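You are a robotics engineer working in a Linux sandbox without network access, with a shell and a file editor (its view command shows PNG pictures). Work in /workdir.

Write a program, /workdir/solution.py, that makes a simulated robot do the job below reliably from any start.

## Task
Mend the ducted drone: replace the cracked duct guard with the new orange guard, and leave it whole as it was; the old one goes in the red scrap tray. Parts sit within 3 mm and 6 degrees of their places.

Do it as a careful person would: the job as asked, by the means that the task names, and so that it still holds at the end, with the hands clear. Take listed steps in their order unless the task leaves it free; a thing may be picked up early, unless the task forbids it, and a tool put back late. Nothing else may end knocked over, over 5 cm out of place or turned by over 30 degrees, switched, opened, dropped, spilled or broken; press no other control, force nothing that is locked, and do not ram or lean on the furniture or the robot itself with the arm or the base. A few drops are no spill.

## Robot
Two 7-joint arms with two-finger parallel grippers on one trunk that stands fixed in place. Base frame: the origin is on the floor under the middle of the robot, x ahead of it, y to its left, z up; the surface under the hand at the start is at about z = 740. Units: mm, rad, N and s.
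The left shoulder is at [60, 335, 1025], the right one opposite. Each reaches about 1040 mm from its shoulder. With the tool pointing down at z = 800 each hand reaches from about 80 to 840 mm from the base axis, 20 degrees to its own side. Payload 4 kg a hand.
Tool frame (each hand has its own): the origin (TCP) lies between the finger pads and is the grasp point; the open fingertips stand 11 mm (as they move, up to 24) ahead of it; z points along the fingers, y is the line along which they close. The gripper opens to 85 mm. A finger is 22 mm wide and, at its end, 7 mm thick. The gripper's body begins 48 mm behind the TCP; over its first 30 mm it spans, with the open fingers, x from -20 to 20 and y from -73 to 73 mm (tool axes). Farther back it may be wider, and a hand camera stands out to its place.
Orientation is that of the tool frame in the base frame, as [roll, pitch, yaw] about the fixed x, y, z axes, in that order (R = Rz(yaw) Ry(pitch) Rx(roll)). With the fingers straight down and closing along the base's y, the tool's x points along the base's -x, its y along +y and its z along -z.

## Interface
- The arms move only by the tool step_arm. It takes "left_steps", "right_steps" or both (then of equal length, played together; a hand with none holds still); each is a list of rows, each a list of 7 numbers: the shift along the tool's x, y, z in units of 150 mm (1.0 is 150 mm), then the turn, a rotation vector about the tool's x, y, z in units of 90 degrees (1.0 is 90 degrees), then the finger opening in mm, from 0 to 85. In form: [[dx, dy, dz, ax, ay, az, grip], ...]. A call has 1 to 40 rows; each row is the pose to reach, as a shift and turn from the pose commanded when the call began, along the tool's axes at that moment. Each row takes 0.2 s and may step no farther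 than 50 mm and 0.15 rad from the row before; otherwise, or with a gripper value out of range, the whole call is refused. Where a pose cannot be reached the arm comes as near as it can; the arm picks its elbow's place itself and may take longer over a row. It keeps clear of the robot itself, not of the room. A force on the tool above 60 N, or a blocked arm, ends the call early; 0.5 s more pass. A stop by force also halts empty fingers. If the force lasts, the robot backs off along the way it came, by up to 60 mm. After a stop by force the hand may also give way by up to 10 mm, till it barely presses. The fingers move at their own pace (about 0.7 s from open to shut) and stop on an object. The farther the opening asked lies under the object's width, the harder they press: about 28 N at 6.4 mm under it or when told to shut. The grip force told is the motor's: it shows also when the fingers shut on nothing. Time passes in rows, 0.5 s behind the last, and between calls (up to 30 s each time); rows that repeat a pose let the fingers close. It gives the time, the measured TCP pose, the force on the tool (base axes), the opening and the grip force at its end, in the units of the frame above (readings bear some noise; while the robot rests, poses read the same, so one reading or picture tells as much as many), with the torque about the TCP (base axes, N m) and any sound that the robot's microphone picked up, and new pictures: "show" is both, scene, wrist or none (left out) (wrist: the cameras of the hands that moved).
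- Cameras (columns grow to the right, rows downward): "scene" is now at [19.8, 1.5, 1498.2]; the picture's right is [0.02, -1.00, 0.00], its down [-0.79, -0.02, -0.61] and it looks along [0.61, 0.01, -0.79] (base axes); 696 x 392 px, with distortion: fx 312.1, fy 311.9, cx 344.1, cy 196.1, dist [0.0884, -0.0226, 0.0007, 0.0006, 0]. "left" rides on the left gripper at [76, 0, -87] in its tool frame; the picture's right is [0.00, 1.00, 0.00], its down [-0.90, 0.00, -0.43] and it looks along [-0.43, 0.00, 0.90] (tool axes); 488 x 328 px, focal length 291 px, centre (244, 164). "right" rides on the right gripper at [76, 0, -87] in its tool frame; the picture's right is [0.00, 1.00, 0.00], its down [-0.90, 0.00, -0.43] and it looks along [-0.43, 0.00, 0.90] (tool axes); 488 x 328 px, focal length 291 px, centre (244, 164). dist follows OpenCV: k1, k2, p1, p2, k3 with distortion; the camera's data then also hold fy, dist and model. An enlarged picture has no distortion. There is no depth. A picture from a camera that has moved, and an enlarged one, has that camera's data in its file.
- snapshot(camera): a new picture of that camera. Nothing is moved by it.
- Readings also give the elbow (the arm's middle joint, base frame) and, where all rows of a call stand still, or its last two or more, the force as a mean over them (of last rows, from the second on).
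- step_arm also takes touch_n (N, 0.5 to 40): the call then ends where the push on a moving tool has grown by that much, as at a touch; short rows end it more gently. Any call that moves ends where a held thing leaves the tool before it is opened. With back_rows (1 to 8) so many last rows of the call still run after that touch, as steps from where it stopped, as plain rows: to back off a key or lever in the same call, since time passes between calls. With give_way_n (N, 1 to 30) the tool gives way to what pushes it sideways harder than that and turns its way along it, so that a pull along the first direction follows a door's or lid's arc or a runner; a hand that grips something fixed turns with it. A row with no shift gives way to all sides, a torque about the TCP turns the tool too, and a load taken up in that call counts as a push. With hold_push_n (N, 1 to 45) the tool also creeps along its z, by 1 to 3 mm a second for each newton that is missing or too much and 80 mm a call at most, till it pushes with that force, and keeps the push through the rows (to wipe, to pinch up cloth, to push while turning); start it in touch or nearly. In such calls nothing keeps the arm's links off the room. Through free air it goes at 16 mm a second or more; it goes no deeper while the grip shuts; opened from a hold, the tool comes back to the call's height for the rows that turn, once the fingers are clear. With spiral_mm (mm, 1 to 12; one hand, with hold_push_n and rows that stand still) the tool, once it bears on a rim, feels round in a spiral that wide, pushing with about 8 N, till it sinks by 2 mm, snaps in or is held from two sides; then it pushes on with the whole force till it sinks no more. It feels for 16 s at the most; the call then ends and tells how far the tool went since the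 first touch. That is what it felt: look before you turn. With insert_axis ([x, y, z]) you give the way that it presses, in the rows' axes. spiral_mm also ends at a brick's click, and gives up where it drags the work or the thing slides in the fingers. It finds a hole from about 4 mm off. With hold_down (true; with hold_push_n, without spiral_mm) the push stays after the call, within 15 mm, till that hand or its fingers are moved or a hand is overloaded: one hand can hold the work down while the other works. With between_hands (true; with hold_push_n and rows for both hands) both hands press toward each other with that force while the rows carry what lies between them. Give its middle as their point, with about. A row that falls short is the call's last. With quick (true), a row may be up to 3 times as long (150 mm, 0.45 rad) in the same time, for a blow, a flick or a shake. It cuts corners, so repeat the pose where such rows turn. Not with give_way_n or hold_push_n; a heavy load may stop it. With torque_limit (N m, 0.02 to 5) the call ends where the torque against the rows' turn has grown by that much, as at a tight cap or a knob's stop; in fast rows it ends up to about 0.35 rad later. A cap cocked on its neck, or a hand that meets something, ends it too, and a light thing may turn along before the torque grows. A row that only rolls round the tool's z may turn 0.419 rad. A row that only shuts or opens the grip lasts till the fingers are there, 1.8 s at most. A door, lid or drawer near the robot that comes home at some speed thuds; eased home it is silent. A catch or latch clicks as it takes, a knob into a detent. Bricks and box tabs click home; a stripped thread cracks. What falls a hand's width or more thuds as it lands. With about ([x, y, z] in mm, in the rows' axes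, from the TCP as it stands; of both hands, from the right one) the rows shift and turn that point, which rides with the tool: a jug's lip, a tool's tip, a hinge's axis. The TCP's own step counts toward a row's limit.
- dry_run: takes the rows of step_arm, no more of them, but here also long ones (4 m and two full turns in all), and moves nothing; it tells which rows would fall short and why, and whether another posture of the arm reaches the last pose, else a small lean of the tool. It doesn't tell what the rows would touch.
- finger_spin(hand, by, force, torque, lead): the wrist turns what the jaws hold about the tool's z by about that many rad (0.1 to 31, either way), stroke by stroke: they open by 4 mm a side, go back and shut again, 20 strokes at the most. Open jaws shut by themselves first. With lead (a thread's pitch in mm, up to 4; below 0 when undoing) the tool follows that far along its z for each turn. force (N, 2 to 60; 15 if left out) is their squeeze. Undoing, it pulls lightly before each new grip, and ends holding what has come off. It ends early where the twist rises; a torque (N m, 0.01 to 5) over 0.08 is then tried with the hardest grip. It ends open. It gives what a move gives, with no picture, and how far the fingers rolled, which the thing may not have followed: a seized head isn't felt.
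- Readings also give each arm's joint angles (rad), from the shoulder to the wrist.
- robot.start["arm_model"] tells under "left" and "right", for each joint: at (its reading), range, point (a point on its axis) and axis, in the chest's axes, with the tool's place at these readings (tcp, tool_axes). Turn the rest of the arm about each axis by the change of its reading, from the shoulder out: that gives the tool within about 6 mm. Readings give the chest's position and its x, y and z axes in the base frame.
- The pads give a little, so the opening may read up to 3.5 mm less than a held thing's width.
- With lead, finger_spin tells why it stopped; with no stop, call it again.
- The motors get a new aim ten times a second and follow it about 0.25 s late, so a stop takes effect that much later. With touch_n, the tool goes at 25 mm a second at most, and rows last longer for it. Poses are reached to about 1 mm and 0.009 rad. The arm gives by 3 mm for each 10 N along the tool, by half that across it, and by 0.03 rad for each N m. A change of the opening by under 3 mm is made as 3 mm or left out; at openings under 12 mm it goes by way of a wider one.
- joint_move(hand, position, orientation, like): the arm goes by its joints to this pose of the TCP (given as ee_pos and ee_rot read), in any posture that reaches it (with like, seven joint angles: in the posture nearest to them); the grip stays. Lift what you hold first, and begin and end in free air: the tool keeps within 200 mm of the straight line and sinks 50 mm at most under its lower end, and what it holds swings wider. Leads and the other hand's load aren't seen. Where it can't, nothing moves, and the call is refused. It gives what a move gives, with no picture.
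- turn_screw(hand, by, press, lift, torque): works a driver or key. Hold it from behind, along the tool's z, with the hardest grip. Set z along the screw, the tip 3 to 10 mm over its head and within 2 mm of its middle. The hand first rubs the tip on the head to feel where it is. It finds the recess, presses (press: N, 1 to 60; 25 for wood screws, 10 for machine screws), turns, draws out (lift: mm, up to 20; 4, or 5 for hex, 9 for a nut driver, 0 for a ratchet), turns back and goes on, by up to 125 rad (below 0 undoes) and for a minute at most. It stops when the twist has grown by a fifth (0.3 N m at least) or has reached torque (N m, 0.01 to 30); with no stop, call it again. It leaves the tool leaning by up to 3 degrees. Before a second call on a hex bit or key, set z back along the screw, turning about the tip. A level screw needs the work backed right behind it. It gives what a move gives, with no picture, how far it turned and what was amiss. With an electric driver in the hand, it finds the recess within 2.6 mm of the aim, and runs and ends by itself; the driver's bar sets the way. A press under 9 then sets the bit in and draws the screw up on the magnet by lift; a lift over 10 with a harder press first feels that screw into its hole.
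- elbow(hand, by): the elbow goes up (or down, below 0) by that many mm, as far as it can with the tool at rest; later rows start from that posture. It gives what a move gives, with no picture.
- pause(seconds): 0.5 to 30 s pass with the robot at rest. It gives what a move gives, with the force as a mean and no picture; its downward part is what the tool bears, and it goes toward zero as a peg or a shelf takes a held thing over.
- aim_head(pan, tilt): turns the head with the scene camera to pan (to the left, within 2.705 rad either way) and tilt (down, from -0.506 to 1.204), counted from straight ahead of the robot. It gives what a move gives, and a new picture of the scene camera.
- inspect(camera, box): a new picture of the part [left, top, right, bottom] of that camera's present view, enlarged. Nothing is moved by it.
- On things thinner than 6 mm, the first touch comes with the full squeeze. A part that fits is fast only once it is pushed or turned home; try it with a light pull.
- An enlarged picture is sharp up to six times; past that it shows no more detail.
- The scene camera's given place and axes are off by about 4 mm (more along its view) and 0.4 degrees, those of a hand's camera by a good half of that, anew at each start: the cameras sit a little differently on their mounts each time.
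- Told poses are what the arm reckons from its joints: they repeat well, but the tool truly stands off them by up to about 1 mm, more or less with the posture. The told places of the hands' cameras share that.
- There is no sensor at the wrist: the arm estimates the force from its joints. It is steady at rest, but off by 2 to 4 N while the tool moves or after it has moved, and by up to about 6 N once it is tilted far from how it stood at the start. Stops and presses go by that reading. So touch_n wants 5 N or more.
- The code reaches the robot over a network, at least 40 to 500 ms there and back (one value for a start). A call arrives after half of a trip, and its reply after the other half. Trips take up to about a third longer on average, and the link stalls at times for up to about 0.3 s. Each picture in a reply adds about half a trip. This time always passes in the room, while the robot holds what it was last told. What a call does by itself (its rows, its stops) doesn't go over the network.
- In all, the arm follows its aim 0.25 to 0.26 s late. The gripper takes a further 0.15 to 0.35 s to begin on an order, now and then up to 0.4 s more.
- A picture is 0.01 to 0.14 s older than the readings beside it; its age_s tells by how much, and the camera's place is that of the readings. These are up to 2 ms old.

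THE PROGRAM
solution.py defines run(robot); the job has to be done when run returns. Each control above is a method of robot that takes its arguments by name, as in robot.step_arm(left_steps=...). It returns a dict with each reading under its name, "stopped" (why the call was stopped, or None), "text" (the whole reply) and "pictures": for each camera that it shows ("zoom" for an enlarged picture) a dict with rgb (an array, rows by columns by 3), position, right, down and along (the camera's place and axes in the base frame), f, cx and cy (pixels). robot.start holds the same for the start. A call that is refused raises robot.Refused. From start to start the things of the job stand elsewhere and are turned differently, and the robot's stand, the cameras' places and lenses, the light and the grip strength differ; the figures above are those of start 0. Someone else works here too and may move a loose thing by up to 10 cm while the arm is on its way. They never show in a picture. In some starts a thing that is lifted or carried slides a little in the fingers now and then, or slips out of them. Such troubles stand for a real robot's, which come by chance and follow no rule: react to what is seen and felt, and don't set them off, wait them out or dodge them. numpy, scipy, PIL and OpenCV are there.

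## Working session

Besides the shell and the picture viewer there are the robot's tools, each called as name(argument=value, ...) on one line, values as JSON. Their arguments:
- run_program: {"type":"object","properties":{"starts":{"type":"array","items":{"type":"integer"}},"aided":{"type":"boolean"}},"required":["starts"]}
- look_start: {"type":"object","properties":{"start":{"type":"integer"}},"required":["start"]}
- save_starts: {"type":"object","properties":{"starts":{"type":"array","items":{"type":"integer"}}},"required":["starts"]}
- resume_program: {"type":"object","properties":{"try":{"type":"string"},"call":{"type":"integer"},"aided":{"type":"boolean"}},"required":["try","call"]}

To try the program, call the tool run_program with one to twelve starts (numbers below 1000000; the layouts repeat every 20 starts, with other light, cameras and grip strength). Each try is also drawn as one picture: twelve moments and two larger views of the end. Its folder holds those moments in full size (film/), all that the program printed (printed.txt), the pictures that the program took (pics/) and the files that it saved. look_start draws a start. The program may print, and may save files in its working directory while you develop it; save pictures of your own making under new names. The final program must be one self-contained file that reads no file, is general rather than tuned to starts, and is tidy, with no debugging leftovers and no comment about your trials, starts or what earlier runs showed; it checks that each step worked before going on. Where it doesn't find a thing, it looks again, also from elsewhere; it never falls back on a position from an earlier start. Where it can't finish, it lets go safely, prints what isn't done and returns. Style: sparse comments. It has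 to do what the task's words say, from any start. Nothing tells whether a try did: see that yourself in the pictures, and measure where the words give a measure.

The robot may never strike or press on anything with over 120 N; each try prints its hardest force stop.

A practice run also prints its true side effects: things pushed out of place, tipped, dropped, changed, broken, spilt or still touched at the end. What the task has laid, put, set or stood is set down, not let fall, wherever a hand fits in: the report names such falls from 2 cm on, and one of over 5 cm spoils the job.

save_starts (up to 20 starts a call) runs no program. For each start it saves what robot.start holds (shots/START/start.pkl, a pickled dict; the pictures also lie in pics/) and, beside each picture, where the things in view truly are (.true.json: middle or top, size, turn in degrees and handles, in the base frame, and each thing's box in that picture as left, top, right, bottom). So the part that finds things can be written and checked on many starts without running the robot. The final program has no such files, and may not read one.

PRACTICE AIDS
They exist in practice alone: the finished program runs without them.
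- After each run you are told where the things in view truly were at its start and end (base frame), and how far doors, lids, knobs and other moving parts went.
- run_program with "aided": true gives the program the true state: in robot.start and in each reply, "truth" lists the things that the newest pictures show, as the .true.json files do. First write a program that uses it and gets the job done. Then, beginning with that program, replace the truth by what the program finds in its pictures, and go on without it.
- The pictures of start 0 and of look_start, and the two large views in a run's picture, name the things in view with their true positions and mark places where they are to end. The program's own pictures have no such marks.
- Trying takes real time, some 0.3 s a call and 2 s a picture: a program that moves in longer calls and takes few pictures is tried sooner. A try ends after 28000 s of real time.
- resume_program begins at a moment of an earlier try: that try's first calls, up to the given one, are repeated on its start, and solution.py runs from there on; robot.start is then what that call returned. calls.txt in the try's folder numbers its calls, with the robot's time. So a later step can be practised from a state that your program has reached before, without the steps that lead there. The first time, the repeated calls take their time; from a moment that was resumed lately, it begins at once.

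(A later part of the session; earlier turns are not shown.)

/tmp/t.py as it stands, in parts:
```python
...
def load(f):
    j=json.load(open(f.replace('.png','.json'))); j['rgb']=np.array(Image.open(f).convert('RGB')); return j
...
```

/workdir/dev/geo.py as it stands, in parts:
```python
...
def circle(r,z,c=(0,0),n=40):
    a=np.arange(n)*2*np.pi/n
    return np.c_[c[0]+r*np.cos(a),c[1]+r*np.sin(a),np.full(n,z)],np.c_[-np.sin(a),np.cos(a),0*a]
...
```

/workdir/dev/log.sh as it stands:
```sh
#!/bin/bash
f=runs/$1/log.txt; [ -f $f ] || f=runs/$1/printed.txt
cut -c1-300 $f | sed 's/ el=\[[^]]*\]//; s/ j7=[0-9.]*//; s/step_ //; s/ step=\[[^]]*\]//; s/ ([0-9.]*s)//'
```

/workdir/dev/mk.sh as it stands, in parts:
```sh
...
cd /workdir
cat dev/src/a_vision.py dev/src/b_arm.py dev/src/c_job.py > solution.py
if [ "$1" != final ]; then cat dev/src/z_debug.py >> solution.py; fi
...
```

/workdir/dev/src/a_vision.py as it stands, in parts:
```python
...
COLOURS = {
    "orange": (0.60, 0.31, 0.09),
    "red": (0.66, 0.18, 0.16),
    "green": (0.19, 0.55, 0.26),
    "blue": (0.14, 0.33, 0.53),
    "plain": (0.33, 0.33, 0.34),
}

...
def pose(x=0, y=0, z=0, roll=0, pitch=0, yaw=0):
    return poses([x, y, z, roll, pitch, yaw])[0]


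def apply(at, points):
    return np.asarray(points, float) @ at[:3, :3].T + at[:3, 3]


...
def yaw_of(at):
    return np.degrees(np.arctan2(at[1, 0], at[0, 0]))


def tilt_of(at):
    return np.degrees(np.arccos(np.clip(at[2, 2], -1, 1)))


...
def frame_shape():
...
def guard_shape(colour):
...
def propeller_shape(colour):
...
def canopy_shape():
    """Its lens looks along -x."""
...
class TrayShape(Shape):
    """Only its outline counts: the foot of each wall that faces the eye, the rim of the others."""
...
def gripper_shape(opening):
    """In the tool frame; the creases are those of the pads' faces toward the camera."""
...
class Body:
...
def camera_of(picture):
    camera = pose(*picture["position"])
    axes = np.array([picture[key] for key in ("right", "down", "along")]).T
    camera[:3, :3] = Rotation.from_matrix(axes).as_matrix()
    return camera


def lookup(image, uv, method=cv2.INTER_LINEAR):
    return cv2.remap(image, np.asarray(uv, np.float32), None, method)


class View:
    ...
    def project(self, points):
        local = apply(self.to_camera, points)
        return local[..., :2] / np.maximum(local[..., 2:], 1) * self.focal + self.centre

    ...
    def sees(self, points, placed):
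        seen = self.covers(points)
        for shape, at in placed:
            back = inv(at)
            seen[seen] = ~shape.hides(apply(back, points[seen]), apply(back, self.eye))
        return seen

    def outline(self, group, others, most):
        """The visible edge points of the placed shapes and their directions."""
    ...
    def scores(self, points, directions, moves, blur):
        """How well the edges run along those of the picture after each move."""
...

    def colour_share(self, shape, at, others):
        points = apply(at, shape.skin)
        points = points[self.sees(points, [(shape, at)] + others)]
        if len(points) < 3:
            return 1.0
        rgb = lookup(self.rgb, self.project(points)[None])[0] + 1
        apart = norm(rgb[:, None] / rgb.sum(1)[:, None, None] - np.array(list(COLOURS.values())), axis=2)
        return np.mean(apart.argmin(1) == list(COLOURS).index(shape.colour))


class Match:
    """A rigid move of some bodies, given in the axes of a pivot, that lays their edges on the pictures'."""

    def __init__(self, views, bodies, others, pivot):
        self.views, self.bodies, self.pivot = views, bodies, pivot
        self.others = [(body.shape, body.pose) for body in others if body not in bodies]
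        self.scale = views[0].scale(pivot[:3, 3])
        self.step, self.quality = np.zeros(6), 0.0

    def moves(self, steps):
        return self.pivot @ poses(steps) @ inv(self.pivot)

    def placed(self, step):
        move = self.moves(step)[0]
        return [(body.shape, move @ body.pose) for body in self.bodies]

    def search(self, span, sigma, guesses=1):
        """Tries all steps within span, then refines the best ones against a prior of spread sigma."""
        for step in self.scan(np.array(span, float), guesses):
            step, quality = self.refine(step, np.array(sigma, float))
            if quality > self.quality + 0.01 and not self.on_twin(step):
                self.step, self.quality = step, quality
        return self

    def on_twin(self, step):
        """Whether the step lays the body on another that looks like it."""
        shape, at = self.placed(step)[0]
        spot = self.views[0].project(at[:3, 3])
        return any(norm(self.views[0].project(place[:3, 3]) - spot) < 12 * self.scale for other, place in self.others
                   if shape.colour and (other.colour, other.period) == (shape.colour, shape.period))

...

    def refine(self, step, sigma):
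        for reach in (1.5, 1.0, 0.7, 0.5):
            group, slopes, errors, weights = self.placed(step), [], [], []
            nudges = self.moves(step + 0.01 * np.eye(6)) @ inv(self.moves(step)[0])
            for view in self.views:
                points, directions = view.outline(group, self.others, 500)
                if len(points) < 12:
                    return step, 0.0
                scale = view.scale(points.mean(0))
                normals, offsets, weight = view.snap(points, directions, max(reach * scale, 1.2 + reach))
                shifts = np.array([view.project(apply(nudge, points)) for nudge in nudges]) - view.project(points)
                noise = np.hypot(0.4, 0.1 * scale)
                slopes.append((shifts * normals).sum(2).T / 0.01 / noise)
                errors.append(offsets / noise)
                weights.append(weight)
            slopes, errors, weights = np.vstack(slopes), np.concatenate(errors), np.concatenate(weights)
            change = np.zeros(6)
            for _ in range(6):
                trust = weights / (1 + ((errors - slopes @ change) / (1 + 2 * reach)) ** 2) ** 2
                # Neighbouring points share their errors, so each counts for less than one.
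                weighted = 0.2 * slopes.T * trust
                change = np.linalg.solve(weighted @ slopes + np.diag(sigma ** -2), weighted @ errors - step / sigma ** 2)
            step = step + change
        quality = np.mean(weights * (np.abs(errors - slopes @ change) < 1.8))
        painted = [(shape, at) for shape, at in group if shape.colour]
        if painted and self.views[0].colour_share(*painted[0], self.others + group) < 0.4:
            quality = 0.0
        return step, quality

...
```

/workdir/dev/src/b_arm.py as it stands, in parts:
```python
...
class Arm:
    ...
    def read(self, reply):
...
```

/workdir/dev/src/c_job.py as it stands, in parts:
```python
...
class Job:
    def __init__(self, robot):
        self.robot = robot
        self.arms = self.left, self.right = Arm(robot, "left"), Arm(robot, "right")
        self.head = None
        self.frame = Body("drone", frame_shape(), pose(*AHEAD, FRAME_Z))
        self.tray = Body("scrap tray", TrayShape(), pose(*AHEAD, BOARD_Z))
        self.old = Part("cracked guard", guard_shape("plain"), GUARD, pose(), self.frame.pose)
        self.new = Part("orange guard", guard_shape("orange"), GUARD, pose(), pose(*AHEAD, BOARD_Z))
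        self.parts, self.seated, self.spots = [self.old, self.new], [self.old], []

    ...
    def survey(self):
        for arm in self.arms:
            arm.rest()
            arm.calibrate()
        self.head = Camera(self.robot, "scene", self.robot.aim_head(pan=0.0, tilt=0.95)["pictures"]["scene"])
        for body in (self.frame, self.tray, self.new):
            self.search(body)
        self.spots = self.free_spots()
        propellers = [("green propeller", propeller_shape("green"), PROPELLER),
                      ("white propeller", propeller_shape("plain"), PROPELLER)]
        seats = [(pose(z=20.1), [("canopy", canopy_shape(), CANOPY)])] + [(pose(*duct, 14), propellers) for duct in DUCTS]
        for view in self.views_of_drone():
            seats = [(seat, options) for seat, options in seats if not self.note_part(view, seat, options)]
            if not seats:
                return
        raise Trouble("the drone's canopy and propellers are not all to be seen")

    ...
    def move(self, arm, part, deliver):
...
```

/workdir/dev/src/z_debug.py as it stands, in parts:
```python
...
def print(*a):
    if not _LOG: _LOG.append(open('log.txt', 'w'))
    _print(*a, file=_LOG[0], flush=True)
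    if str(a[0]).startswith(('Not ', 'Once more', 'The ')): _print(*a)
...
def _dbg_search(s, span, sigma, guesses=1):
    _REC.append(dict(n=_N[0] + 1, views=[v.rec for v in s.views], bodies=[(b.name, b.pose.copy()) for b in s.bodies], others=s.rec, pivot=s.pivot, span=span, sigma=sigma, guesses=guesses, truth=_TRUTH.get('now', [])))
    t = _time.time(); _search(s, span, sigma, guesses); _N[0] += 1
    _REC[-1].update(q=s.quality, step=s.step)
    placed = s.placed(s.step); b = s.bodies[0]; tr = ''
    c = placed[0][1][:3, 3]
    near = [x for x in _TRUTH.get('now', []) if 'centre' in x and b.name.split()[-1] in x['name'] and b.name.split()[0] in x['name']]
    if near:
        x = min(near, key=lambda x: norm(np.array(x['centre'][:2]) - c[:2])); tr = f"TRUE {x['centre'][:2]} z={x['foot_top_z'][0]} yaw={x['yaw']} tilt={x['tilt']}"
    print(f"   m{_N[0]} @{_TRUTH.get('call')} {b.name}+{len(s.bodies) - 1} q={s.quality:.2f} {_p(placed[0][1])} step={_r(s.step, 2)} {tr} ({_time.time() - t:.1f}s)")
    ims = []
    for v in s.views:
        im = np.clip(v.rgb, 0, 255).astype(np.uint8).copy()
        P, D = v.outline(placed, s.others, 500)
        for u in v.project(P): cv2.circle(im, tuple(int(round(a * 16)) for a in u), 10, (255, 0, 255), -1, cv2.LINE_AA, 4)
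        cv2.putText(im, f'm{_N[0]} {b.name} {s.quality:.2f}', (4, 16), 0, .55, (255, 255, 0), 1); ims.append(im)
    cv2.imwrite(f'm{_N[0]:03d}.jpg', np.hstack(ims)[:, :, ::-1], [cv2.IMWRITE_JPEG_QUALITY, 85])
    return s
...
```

```bash
cd /workdir && for s in 5 15 17 18 19 20 23; do echo "--- $s"; dev/log.sh 018_start$s | grep -B3 -A5 "^#.*held thing left" | grep -v "^!!\|^Once" | cut -c1-200 | sed 's/the commanded pose.*//'; done
```

```text
--- 5
== search drone
#123 t=227.6 l rows=25 p=[336.2, 379.6, 843.3] F=[-2.6, 2.0, 0.8] op=25.2 gf=32.5 
   m47 @124 drone+0 q=0.64 [666.88, -16.86, 782.41, -0.52, 0.26] 
#125 t=232.9 l rows=25 p=[433.8, 244.8, 872.0] F=[-3.8, 0.1, 1.0] op=10.5 gf=0.1 stopped in row 10 (left hand): the held thing left the tool; 
== recover orange guard [([450.0, 283.0, 752.0], [740.0, 764.0], -89.0, 0)]
#127 t=235.6 l rows=5 p=[433.8, 244.8, 871.9] F=[-4.1, 0.4, 1.0] op=38.4 gf=0.0 
#128 t=237.0 l rows=3 p=[433.8, 245.1, 906.6] F=[-2.5, 0.0, 1.5] op=38.4 gf=0.1 
--- 15
== recover green propeller [([429.0, 38.0, 748.0], [740.0, 756.0], -62.0, 0), ([436.0, -273.0, 748.0], [740.0, 756.0], -90.0, 0)]
== pull_off right green propeller
#81 t=153.0 r rows=12 p=[435.1, 24.6, 797.3] F=[1.2, 1.3, 1.7] op=0.0 gf=26.2 stopped in row 1 (right hand): the held thing left the tool; 
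Not done, as the right arm was stopped: stopped in row 1 (right hand): the held thing left the tool; 
#82 t=154.2 joint l rows=0 p=[400.3, 379.7, 999.8] F=[1.4, -1.0, -0.6] op=50.4 gf=0.1 
#83 t=156.5 r rows=5 p=[435.1, 24.6, 797.3] F=[1.1, 1.3, 1.6] op=26.0 gf=0.0 
#84 t=158.0 r rows=3 p=[435.1, 24.2, 823.9] F=[0.5, 1.3, 0.1] op=26.0 gf=0.0 
--- 17
#288 t=595.7 l rows=22 p=[335.8, 379.5, 841.7] F=[-1.5, 1.1, -0.2] op=25.5 gf=26.9 
#289 t=596.9 elbow l rows=0 p=[335.9, 379.5, 841.9] F=[-2.5, 0.7, -1.3] op=25.5 gf=27.2  left hand out of reach, approached as far as the arm can: row 1
   m119 @290 drone+0 q=0.65 [621.75, 37.35, 786.36, -0.16, 0.24] TRUE [620.0, 40.0] z=748.0 yaw=-90.0 tilt=0
#291 t=603.6 l rows=23 p=[583.6, 37.9, 871.4] F=[-0.5, 1.0, -1.8] op=10.4 gf=0.0 stopped in row 21 (left hand): the held thing left the tool; 
== recover orange guard [([615.0, 70.0, 805.0], [764.0, 846.0], 0.0, 21)]
#293 t=605.7 l rows=5 p=[583.4, 37.8, 871.5] F=[-1.2, 1.2, -1.1] op=38.4 gf=0.0 
#294 t=606.9 l rows=3 p=[583.9, 38.0, 905.3] F=[-0.9, 1.5, -0.3] op=38.4 gf=0.0 
--- 18
#23 t=48.0 r rows=12 p=[569.9, -10.0, 844.1] F=[1.5, -0.4, 1.0] op=29.9 gf=35.7  heard: pop
#24 t=49.4 r rows=3 p=[569.0, -10.0, 853.6] F=[1.7, -0.4, 0.8] op=29.9 gf=35.7 
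== park right canopy
#25 t=52.3 r rows=16 p=[394.9, -76.4, 863.4] F=[0.8, 0.9, 2.0] op=15.2 gf=0.0 stopped in row 11 (right hand): the held thing left the tool; 
== recover canopy [([419.0, -68.0, 754.0], [740.0, 768.0], -90.0, 0)]
#27 t=55.2 r rows=5 p=[394.9, -76.5, 863.5] F=[1.3, 1.2, 2.0] op=50.4 gf=0.1 
#28 t=57.0 r rows=4 p=[394.8, -76.2, 899.4] F=[0.8, -0.5, 1.2] op=50.4 gf=0.1 
--- 19
#56 t=107.8 r rows=12 p=[524.1, 34.1, 834.7] F=[-1.8, -1.2, 0.7] op=12.0 gf=31.8  heard: pop
#57 t=109.3 r rows=3 p=[524.2, 34.4, 843.8] F=[-1.1, -0.7, 1.0] op=12.0 gf=32.1 
== park right green propeller
#58 t=112.5 r rows=13 p=[394.6, 29.4, 818.3] F=[-2.2, -1.8, 1.1] op=0.0 gf=25.9 stopped in row 12 (right hand): the held thing left the tool; 
== recover green propeller [([615.0, -62.0, 803.0], [795.0, 811.0], -90.0, 0), ([391.0, 27.0, 748.0], [740.0, 756.0], -85.0, 0)]
#60 t=115.3 r rows=5 p=[394.5, 29.2, 818.1] F=[-2.2, -1.9, 1.2] op=26.0 gf=0.1 
#61 t=116.9 r rows=3 p=[394.4, 29.7, 844.7] F=[-2.1, -3.3, 0.3] op=26.0 gf=0.0 
--
#132 t=250.6 l rows=1 p=[560.1, 222.8, 778.4] F=[0.0, 0.5, -0.9] op=38.4 gf=0.0 
#133 t=253.5 l rows=6 p=[560.1, 222.8, 778.4] F=[-0.3, -0.5, -0.4] op=25.6 gf=31.7 
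== fit left orange guard
#134 t=256.2 l rows=17 p=[548.3, 140.7, 872.5] F=[-0.4, -0.2, 0.2] op=10.4 gf=0.1 stopped in row 9 (left hand): the held thing left the tool; 
== recover orange guard [([583.0, 220.0, 760.0], [748.0, 772.0], 142.0, 0)]
#136 t=259.1 l rows=5 p=[548.2, 140.7, 872.7] F=[-1.3, -0.2, 1.1] op=38.4 gf=0.0 
#137 t=260.6 l rows=3 p=[548.2, 140.3, 907.3] F=[-0.7, -1.0, -1.1] op=38.4 gf=0.0 
--- 20
#174 t=338.7 l rows=1 p=[640.4, 190.5, 779.7] F=[0.3, 0.7, -0.2] op=38.5 gf=0.0 
#175 t=341.1 l rows=6 p=[640.0, 190.5, 780.6] F=[-0.9, -1.2, 0.1] op=25.2 gf=25.5 
== fit left orange guard
#176 t=344.4 l rows=17 p=[536.5, 31.8, 873.7] F=[1.4, -0.6, 0.1] op=10.4 gf=0.2 stopped in row 14 (left hand): the held thing left the tool; 
== recover orange guard [([604.0, 94.0, 788.0], [747.0, 829.0], -155.0, 20)]
#178 t=346.9 l rows=5 p=[536.4, 31.7, 873.4] F=[1.0, -0.8, 0.5] op=38.5 gf=0.0 
#179 t=348.3 l rows=3 p=[536.2, 31.8, 908.0] F=[0.6, -0.8, 0.8] op=38.5 gf=0.1 
--- 23
   m59 @141 orange guard+0 q=0.73 [560.97, 85.33, 824.65, -0.18, 0.13] TRUE [561.0, 85.0] z=824.0 yaw=180.0 tilt=0
   m60 @141 drone+0 q=0.26 [563.37, 85.78, 778.32, 0.18, 0.1] TRUE [570.0, 90.0] z=748.0 yaw=-90.0 tilt=0
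== search drone
#142 t=239.8 l rows=19 p=[335.6, 381.7, 855.9] F=[0.7, 1.0, -0.5] op=10.5 gf=0.0 stopped in row 19 (left hand): the held thing left the tool; 
== recover orange guard [([377.0, 383.0, 756.0], [740.0, 772.0], 180.0, 3)]
#144 t=242.2 l rows=5 p=[335.4, 381.5, 855.9] F=[0.3, 1.1, -0.1] op=38.4 gf=0.0 
```

```bash
cd /workdir && sed -n 143,149p runs/018_start21/calls.txt; cat > solution.py <<'E'
def run(robot):
    def show(t,o): print(t, o['right_ee_pos'], o['right_wrist_force'], o['right_opening'], o['stopped'], [l for l in o['text'].split('\n') if ':' not in l[:26] or 'hold' in l or 'push' in l or 'heard' in l])
    show('start', robot.start)
    show('press', robot.step_arm(right_steps=[[0,0,0,0,0,0,0]]*7, hold_push_n=21))
    show('pause', robot.pause(seconds=1))
    show('still', robot.step_arm(right_steps=[[0,0,0,0,0,0,0]]*3))
    show('open', robot.step_arm(right_steps=[[0,0,0,0,0,0,26]]*5))
    for k in range(6):
        show('up2', robot.step_arm(right_steps=[[0,0,-2/150,0,0,0,26]]*2))
E
```

```text
143 277.7 s step_arm
144 279.9 s step_arm
145 280.3 s inspect
146 282.8 s step_arm
147 285.4 s step_arm
148 286.9 s step_arm
149 287.2 s snapshot
```

resume_program(try="018_start21", call=145)

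```text
start 21: the program ran to its end; ended at 296 s after 10 calls; force stops 0; side effects: d prop1 is still touched; picture: runs/019_start21/film.png
truly, at the start (base frame, mm): orange guard middle [495.0, 288.0, 760.0], turned 154.0 degrees; green propeller middle [615.0, -62.0, 803.0], turned -90.0 degrees; white propeller middle [615.0, 28.0, 803.0], turned -90.0 degrees; green propeller middle [525.0, 28.0, 803.0], turned -90.0 degrees; white propeller middle [525.0, -62.0, 803.0], turned -90.0 degrees; blue camera canopy middle [570.0, -10.0, 815.0], turned -90.0 degrees; cracked duct guard middle [570.0, -10.0, 793.0], turned -90.0 degrees; red scrap tray top [575.0, -260.0, 752.0], turned -90.0 degrees; red scrap tray middle [575.0, -260.0, 759.0], turned -90.0 degrees; ducted drone middle [570.0, -10.0, 778.0], turned -90.0 degrees; beige repair board middle [605.0, -10.0, 744.0], turned -90.0 degrees
truly, at the end (base frame, mm): orange guard middle [571.0, -10.0, 793.0], turned 90.0 degrees; green propeller middle [372.0, -191.0, 748.0], turned -90.0 degrees; white propeller middle [615.0, 29.0, 803.0], turned -90.0 degrees; green propeller middle [381.0, 28.0, 748.0], turned -90.0 degrees; white propeller middle [382.0, -111.0, 748.0], turned -90.0 degrees; blue camera canopy middle [380.0, -35.0, 754.0], turned -90.0 degrees; cracked duct guard middle [578.0, -260.0, 764.0], turned -90.0 degrees; red scrap tray top [575.0, -260.0, 752.0], turned -90.0 degrees; ducted drone middle [570.0, -9.0, 778.0], turned -90.0 degrees; beige repair board middle [605.0, -10.0, 744.0], turned -90.0 degrees; drone leaflet middle [910.0, 21.0, 873.0], turned -94.0 degrees; red scrap tray middle [575.0, -260.0, 759.0], turned -90.0 degrees; green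 swab tube middle [425.0, 705.0, 780.0], turned -90.0 degrees; blue spray bottle middle [425.0, 770.0, 787.0], turned -90.0 degrees
start [617.2, 35.7, 828.6] [0.5, -0.4, 2.9] 12.0 None ['1.98 times; it has an f, cx and cy of its own']
press [616.8, 35.8, 827.0] [-5.2, -3.7, 20.5] 12.0 None ["right joints allow a turn about the tool's z of: [5.934, -0.698]", 'heard: snap']
pause [616.9, 35.8, 826.9] [-5.1, -3.8, 20.9] 12.0 None []
still [617.0, 35.9, 826.9] [-4.9, -3.6, 20.9] 12.0 None ["right joints allow a turn about the tool's z of: [5.934, -0.698]"]
open [617.0, 35.8, 826.9] [0.5, -0.8, 2.6] 25.7 None ["right joints allow a turn about the tool's z of: [5.934, -0.698]"]
up2 [617.2, 36.5, 824.3] [-2.3, -1.6, 13.0] 25.9 None ["right joints allow a turn about the tool's z of: [5.934, -0.698]"]
up2 [617.3, 36.5, 824.4] [-1.9, -1.6, 11.3] 25.9 None ["right joints allow a turn about the tool's z of: [5.934, -0.698]"]
up2 [617.3, 36.4, 824.5] [-1.1, -1.0, 9.0] 25.9 None ["right joints allow a turn about the tool's z of: [5.934, -0.698]"]
up2 [617.4, 36.3, 824.7] [-0.3, -0.4, 6.3] 25.7 None ["right joints allow a turn about the tool's z of: [5.934, -0.698]"]
up2 [617.4, 36.1, 824.8] [0.2, -0.1, 4.8] 25.7 None ["right joints allow a turn about the tool's z of: [5.934, -0.698]"]
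up2 [617.0, 35.4, 825.4] [0.1, -0.6, 2.2] 25.7 None ["right joints allow a turn about the tool's z of: [5.934, -0.698]"]
```

```bash
cd /workdir && cat > dev/replay.py <<'E'
import pickle,glob,json,os,sys,time
exec(open('/workdir/dev/src/a_vision.py').read())
SH={'drone':frame_shape(),'scrap tray':TrayShape(),'cracked guard':guard_shape('plain'),'orange guard':guard_shape('orange'),'canopy':canopy_shape(),'green propeller':propeller_shape('green'),'white propeller':propeller_shape('plain')}
class Run:
    def __init__(s,name):
        s.d='/workdir/runs/'+name; s.rec={r['n']:r for r in pickle.load(open(s.d+'/rec.pkl','rb'))}
        s.pics=[(f,json.load(open(f))) for f in sorted(glob.glob(s.d+'/pics/*_zoom.json'))]
        calls=[int(l.split()[0]) for l in open(s.d+'/calls.txt') if 'inspect' in l]
    def view(s,v):
        pic,mount=v
        c=[f for f,j in s.pics if np.allclose(j['position'],pic['position'],atol=.06) and abs(j['f']-pic['f'])<.06 and abs(j['cx']-pic['cx'])<.06 and abs(j['cy']-pic['cy'])<.06 and abs(j['age_s']-pic['age_s'])<1e-3]
        return View(dict(pic,rgb=cv2.imread(c[0][:-4]+'png')[:,:,::-1].copy()),mount)
    def get(s,n):
        r=s.rec[n]
        return [s.view(v) for v in r['views']],[Body(k,SH[k],p) for k,p in r['bodies']],[Body(k,gripper_shape(o) if k=='fingers' else SH[k],p) for k,p,o in r['others']],r
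def truth(r,name):
    return [(x['centre'],x['foot_top_z'][0],x['yaw'],x['tilt']) for x in r['truth'] if 'centre' in x and name.split()[-1] in x['name'] and name.split()[0] in x['name']]
def draw(M,text='',k=0):
    v=M.views[k]; im=np.clip(v.rgb,0,255).astype(np.uint8).copy()
    P,D=v.outline(M.placed(M.step),M.others,500)
    for u in v.project(P): cv2.circle(im,tuple(int(round(a*16)) for a in u),10,(255,0,255),-1,cv2.LINE_AA,4)
    cv2.putText(im,text,(4,16),0,.5,(255,255,0),1); return cv2.resize(im,(488,328))[:,:,::-1]
def sheet(ims,out,cols=4):
    ims=ims+[ims[0]*0]*(-len(ims)%cols)
    cv2.imwrite(out,np.vstack([np.hstack(ims[i:i+cols]) for i in range(0,len(ims),cols)]))
E
for s in 17 20; do dev/log.sh 018_start$s | tail -40 | grep " m[0-9]" | tail -13| cut -c1-140; done; nproc
```

```text
   m120 @297 orange guard+0 q=0.20 [657.88, 77.93, 747.01, 16.86, 0.91] TRUE [615.0, 70.0] z=764.0 yaw=0.0 tilt=21
   m121 @298 orange guard+0 q=0.18 [659.58, 78.62, 745.11, 17.28, 0.66] TRUE [615.0, 70.0] z=764.0 yaw=0.0 tilt=21
   m122 @299 orange guard+0 q=0.00 [600.0, -130.0, 744.0, -0.23, 0.0] TRUE [615.0, 70.0] z=764.0 yaw=0.0 tilt=21
   m123 @300 orange guard+0 q=0.00 [330.0, 130.0, 744.0, -0.23, 0.0] TRUE [615.0, 70.0] z=764.0 yaw=0.0 tilt=21
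   m124 @301 orange guard+0 q=0.00 [330.0, -130.0, 744.0, -0.23, 0.0] TRUE [615.0, 70.0] z=764.0 yaw=0.0 tilt=21
   m125 @302 orange guard+0 q=0.00 [600.0, 400.0, 744.0, -0.23, 0.0] TRUE [615.0, 70.0] z=764.0 yaw=0.0 tilt=21
   m126 @303 orange guard+0 q=0.00 [600.0, -400.0, 744.0, -0.23, 0.0] TRUE [615.0, 70.0] z=764.0 yaw=0.0 tilt=21
   m127 @304 orange guard+0 q=0.00 [330.0, 400.0, 744.0, -0.23, 0.0] TRUE [615.0, 70.0] z=764.0 yaw=0.0 tilt=21
   m128 @305 orange guard+0 q=0.00 [330.0, -400.0, 744.0, -0.23, 0.0] TRUE [615.0, 70.0] z=764.0 yaw=0.0 tilt=21
   m129 @307 orange guard+0 q=0.17 [616.23, 69.87, 748.37, 3.45, 0.22] TRUE [615.0, 70.0] z=764.0 yaw=0.0 tilt=21
   m130 @309 orange guard+0 q=0.13 [606.49, 110.39, 744.62, 39.49, 0.09] TRUE [615.0, 70.0] z=764.0 yaw=0.0 tilt=21
   m131 @312 orange guard+0 q=0.00 [628.05, -92.25, 744.0, -0.23, 0.0] TRUE [615.0, 70.0] z=764.0 yaw=0.0 tilt=21
   m132 @315 orange guard+0 q=0.12 [590.93, 75.34, 744.98, -20.64, 0.23] TRUE [615.0, 70.0] z=764.0 yaw=0.0 tilt=21
   m73 @182 orange guard+0 q=0.21 [609.73, 102.74, 742.79, 27.15, 0.85] TRUE [604.0, 94.0] z=747.0 yaw=-155.0 tilt=20
   m74 @183 orange guard+0 q=0.22 [609.71, 102.64, 743.54, 27.54, 0.44] TRUE [604.0, 94.0] z=747.0 yaw=-155.0 tilt=20
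   m75 @184 orange guard+0 q=0.00 [600.0, -130.0, 744.0, 10.14, 0.0] TRUE [604.0, 94.0] z=747.0 yaw=-155.0 tilt=20
   m76 @185 orange guard+0 q=0.00 [330.0, 130.0, 744.0, 10.14, 0.0] TRUE [604.0, 94.0] z=747.0 yaw=-155.0 tilt=20
   m77 @186 orange guard+0 q=0.00 [330.0, -130.0, 744.0, 10.14, 0.0] TRUE [604.0, 94.0] z=747.0 yaw=-155.0 tilt=20
   m78 @187 orange guard+0 q=0.00 [600.0, 400.0, 744.0, 10.14, 0.0] TRUE [604.0, 94.0] z=747.0 yaw=-155.0 tilt=20
   m79 @188 orange guard+0 q=0.00 [330.0, 400.0, 744.0, 10.14, 0.0] TRUE [604.0, 94.0] z=747.0 yaw=-155.0 tilt=20
   m80 @189 orange guard+0 q=0.00 [600.0, -400.0, 744.0, 10.14, 0.0] TRUE [604.0, 94.0] z=747.0 yaw=-155.0 tilt=20
   m81 @190 orange guard+0 q=0.00 [330.0, -400.0, 744.0, 10.14, 0.0] TRUE [604.0, 94.0] z=747.0 yaw=-155.0 tilt=20
   m82 @192 orange guard+0 q=0.20 [611.59, 95.45, 745.98, 26.41, 0.51] TRUE [604.0, 94.0] z=747.0 yaw=-155.0 tilt=20
   m83 @194 orange guard+0 q=0.23 [608.43, 91.5, 746.27, 26.9, 0.35] TRUE [604.0, 94.0] z=747.0 yaw=-155.0 tilt=20
   m84 @197 orange guard+0 q=0.00 [580.63, -90.78, 744.0, 10.14, 0.0] TRUE [604.0, 94.0] z=747.0 yaw=-155.0 tilt=20
   m85 @200 orange guard+0 q=0.17 [542.23, 56.35, 743.87, 33.84, 0.11] TRUE [604.0, 94.0] z=747.0 yaw=-155.0 tilt=20
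2
```

```bash
cd /workdir && python - <<'E'
p='dev/src/a_vision.py'
s=open(p).read()
old=s[s.index('    def search(self, span, sigma, guesses=1):'):s.index('    def on_twin(self, step):')]
new='''    def search(self, span, sigma, guesses=1):
        """Tries steps within span, then refines the best ones against a prior of spread sigma."""
        span = np.array(span, float)
        for step in (self.sample if span.all() else self.scan)(span, guesses):
            step, quality = self.refine(step, np.array(sigma, float))
            if quality > self.quality + 0.01 and not self.on_twin(step):
                self.step, self.quality = step, quality
        return self

'''
s=s.replace(old,new)
s=s.replace('''    def refine(self, step, sigma):''','''    def sample(self, span, guesses):
        """Random steps in all six ways; the best few of each place breed ever closer ones."""
        view, random = self.views[0], np.random.default_rng(0)
        points, directions = view.outline(self.placed(np.zeros(6)), [], 100)
        if len(points) < 12:
            return []
        shifts = [view.project(apply(move, points)) - view.project(points) for move in self.moves(np.diag(span / 2))]
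        unit = span / 2 / norm(shifts, axis=2).mean(1) * self.scale
        cell = max(1.5, (np.prod(np.maximum(2 * span / unit, 12)) / 10000 / guesses) ** (1 / 6))
        steps = random.uniform(-span, span, (10000 * guesses, 6))
        for shrink, kept in zip((1, 0.7, 0.5, 0.35, 0.25, 0.2), (40, 20, 10, 5, 2, 1)):
            steps = steps[np.argsort(-view.scores(points, directions, self.moves(steps), 0.45 * cell * shrink * self.scale))]
            firsts = np.unique(np.round(steps / unit / cell / 3), axis=0, return_index=True)[1]
            best = steps[np.sort(firsts)[:kept * guesses]]
            steps = np.repeat(best, 2000 // kept, axis=0)
            steps = np.vstack([best, steps + random.normal(0, 0.7 * cell * shrink * unit, steps.shape)])
        return best

    def refine(self, step, sigma):''')
open(p,'w').write(s)
E
cat > /tmp/f1.py <<'E'
exec(open('/workdir/dev/replay.py').read())
ims=[]
for run,ns in (('018_start17',(129,130,132,120)),('018_start20',(82,83,85,73))):
    R=Run(run)
    for n in ns:
        views,bodies,others,r=R.get(n)
        b=bodies[0]; t=truth(r,b.name)[0]
        b.pose=pose(t[0][0]+30,t[0][1]-40,775)
        t0=time.time()
        M=Match(views,[b],others,b.pose).search((100,100,35,30,30,45),(99,99,99,99,99,99),guesses=16)
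        at=M.placed(M.step)[0][1]
        print(run,n,'q %.2f'%M.quality,np.round(apply(at,(0,0,12)),1),'yaw %.1f tilt %.1f'%(yaw_of(at),tilt_of(at)),t,'%.1fs'%(time.time()-t0))
        ims.append(draw(M,'%d %.2f'%(n,M.quality)))
sheet(ims,'/tmp/t.png')
E
python /tmp/f1.py
```

```text
018_start17 129 q 0.68 [614.7  70.2 803.9] yaw 0.7 tilt 20.8 ([615.0, 70.0, 805.0], 764.0, 0.0, 21) 3.4s
018_start17 130 q 0.78 [614.7  70.1 803.8] yaw 0.6 tilt 21.1 ([615.0, 70.0, 805.0], 764.0, 0.0, 21) 3.6s
018_start17 132 q 0.63 [615.   70.6 803.6] yaw 0.6 tilt 20.9 ([615.0, 70.0, 805.0], 764.0, 0.0, 21) 3.6s
018_start17 120 q 0.00 [645.  30. 787.] yaw 0.0 tilt 0.0 ([615.0, 70.0, 805.0], 764.0, 0.0, 21) 3.5s
018_start20 82 q 0.71 [708.5  28.9 825.9] yaw -45.1 tilt 51.6 ([604.0, 94.0, 788.0], 747.0, -155.0, 20) 3.5s
018_start20 83 q 0.78 [603.8  94.9 788.4] yaw 24.8 tilt 20.2 ([604.0, 94.0, 788.0], 747.0, -155.0, 20) 4.0s
018_start20 85 q 0.00 [634.  54. 787.] yaw 0.0 tilt 0.0 ([604.0, 94.0, 788.0], 747.0, -155.0, 20) 3.3s
018_start20 73 q 0.71 [598.9 102.2 781.5] yaw -64.8 tilt 19.9 ([604.0, 94.0, 788.0], 747.0, -155.0, 20) 3.7s
```

View /tmp/t.png

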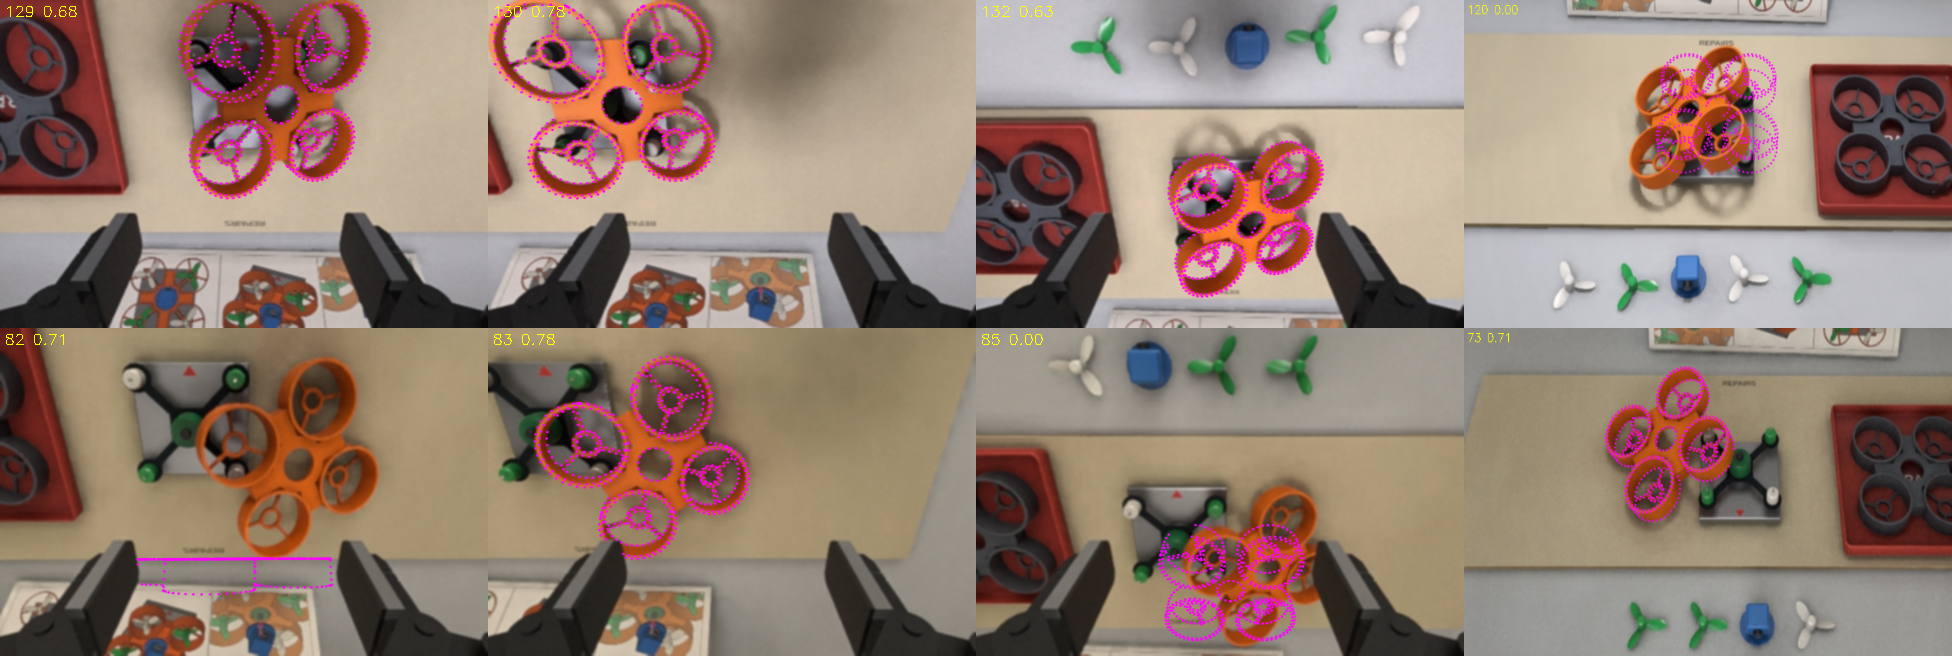

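```bash
cd /workdir && python - <<'E'
p='dev/src/a_vision.py'
s=open(p).read()
def sub(a,b,new):
    global s
    i=s.index(a); j=s.index(b,i) if b else len(s)
    s=s[:i]+new+s[j:]
s=s.replace('''    "plain": (0.33, 0.33, 0.34),
''','''    "white": (0.33, 0.33, 0.34),
    "grey": (0.33, 0.33, 0.34),
''')
sub('    def colour_share(','class Match:','''    def has_colour(self, colour):
        chroma = (self.rgb + 1) / (self.rgb + 1).sum(2, keepdims=True)
        apart = {name: norm(chroma - np.float32(shares), axis=2) for name, shares in COLOURS.items()}
        return np.float32(apart[colour] <= np.min(list(apart.values()), axis=0))

    def colour_share(self, shape, at, others):
        points = apply(at, shape.skin)
        points = points[self.sees(points, [(shape, at)] + others)]
        return lookup(self.has_colour(shape.colour), self.project(points)[None]).mean() if len(points) > 2 else 1.0

    def tints(self, colour, points, moves, blur):
        """How much of the colour, and of its shade, the points have after each move."""
        shade = self.rgb.mean(2) / np.percentile(self.rgb, 70)
        shade = {"white": 2 * shade - 0.6, "grey": 1.8 - 2 * shade}.get(colour, 1)
        field = cv2.GaussianBlur(self.has_colour(colour) * np.float32(np.clip(shade, 0, 1)), (0, 0), blur)
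        chunks = np.array_split(moves, len(moves) // 5000 + 1)
        return np.concatenate([lookup(field, self.project(points @ chunk[:, :3, :3].transpose(0, 2, 1)
                                                          + chunk[:, None, :3, 3])).mean(1) for chunk in chunks])


''')
s=s.replace('''if shape.colour and (other.colour, other.period) == (shape.colour, shape.period))''','''if shape.colour and other.colour == shape.colour)''')
sub('    def sample(','    def refine(','''    def sample(self, span, guesses):
        """Random steps in all six ways, of which the best breed ever closer ones."""
        view, random = self.views[0], np.random.default_rng(0)
        (shape, at), = self.placed(np.zeros(6))
        points, directions = view.outline([(shape, at)], [], 100)
        if len(points) < 12:
            return []
        shifts = [view.project(apply(move, points)) - view.project(points) for move in self.moves(np.diag(span / 2))]
        unit = span / 2 / norm(shifts, axis=2).mean(1) * self.scale
        cell = max(1.5, (np.prod(np.maximum(2 * span / unit, 12)) / 10000 / guesses) ** (1 / 6))
        steps = random.uniform(-span, span, (10000 * guesses, 6))
        for size, kept in zip(cell * np.array([1, 0.7, 0.5, 0.35, 0.25, 0.2]), (40, 20, 10, 5, 2, 1)):
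            moves, blur = self.moves(steps), 0.45 * size * self.scale
            score = view.scores(points, directions, moves, blur) + TW * view.tints(shape.colour, apply(at, shape.skin), moves, blur)
            steps = steps[np.argsort(-score)]
            firsts = np.unique(np.round(steps / unit / cell / 3), axis=0, return_index=True)[1]
            best = steps[np.sort(firsts)[:kept * guesses]]
            brood = np.repeat(best, 2000 // kept, axis=0)
            steps = np.vstack([best, np.clip(brood + random.normal(0, 0.7 * size * unit, brood.shape), -span, span)])
        return best

''')
s=s.replace('TW *','0.4 *')
open(p,'w').write(s)
p='dev/src/c_job.py'
s=open(p).read()
s=s.replace('guard_shape("plain")','guard_shape("grey")').replace('propeller_shape("plain")','propeller_shape("white")')
open(p,'w').write(s)
E
sed -i "s/guard_shape('plain')/guard_shape('grey')/; s/propeller_shape('plain')/propeller_shape('white')/" dev/replay.py; python /tmp/f1.py
```

```text
018_start17 129 q 0.68 [614.7  70.2 803.9] yaw 0.7 tilt 20.8 ([615.0, 70.0, 805.0], 764.0, 0.0, 21) 5.2s
018_start17 130 q 0.78 [614.7  70.1 803.8] yaw 0.6 tilt 21.1 ([615.0, 70.0, 805.0], 764.0, 0.0, 21) 5.2s
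018_start17 132 q 0.62 [615.   70.6 803.6] yaw 0.6 tilt 20.9 ([615.0, 70.0, 805.0], 764.0, 0.0, 21) 5.0s
018_start17 120 q 0.72 [616.3  66.6 810.8] yaw 0.2 tilt 20.9 ([615.0, 70.0, 805.0], 764.0, 0.0, 21) 5.4s
018_start20 82 q 0.65 [604.2  94.4 788. ] yaw 24.8 tilt 20.1 ([604.0, 94.0, 788.0], 747.0, -155.0, 20) 4.8s
018_start20 83 q 0.78 [603.8  94.9 788.4] yaw 24.8 tilt 20.2 ([604.0, 94.0, 788.0], 747.0, -155.0, 20) 5.2s
018_start20 85 q 0.61 [604.7  95.2 788. ] yaw 24.9 tilt 20.1 ([604.0, 94.0, 788.0], 747.0, -155.0, 20) 5.1s
018_start20 73 q 0.69 [598.9 102.2 781.5] yaw 24.9 tilt 19.9 ([604.0, 94.0, 788.0], 747.0, -155.0, 20) 5.6s
```

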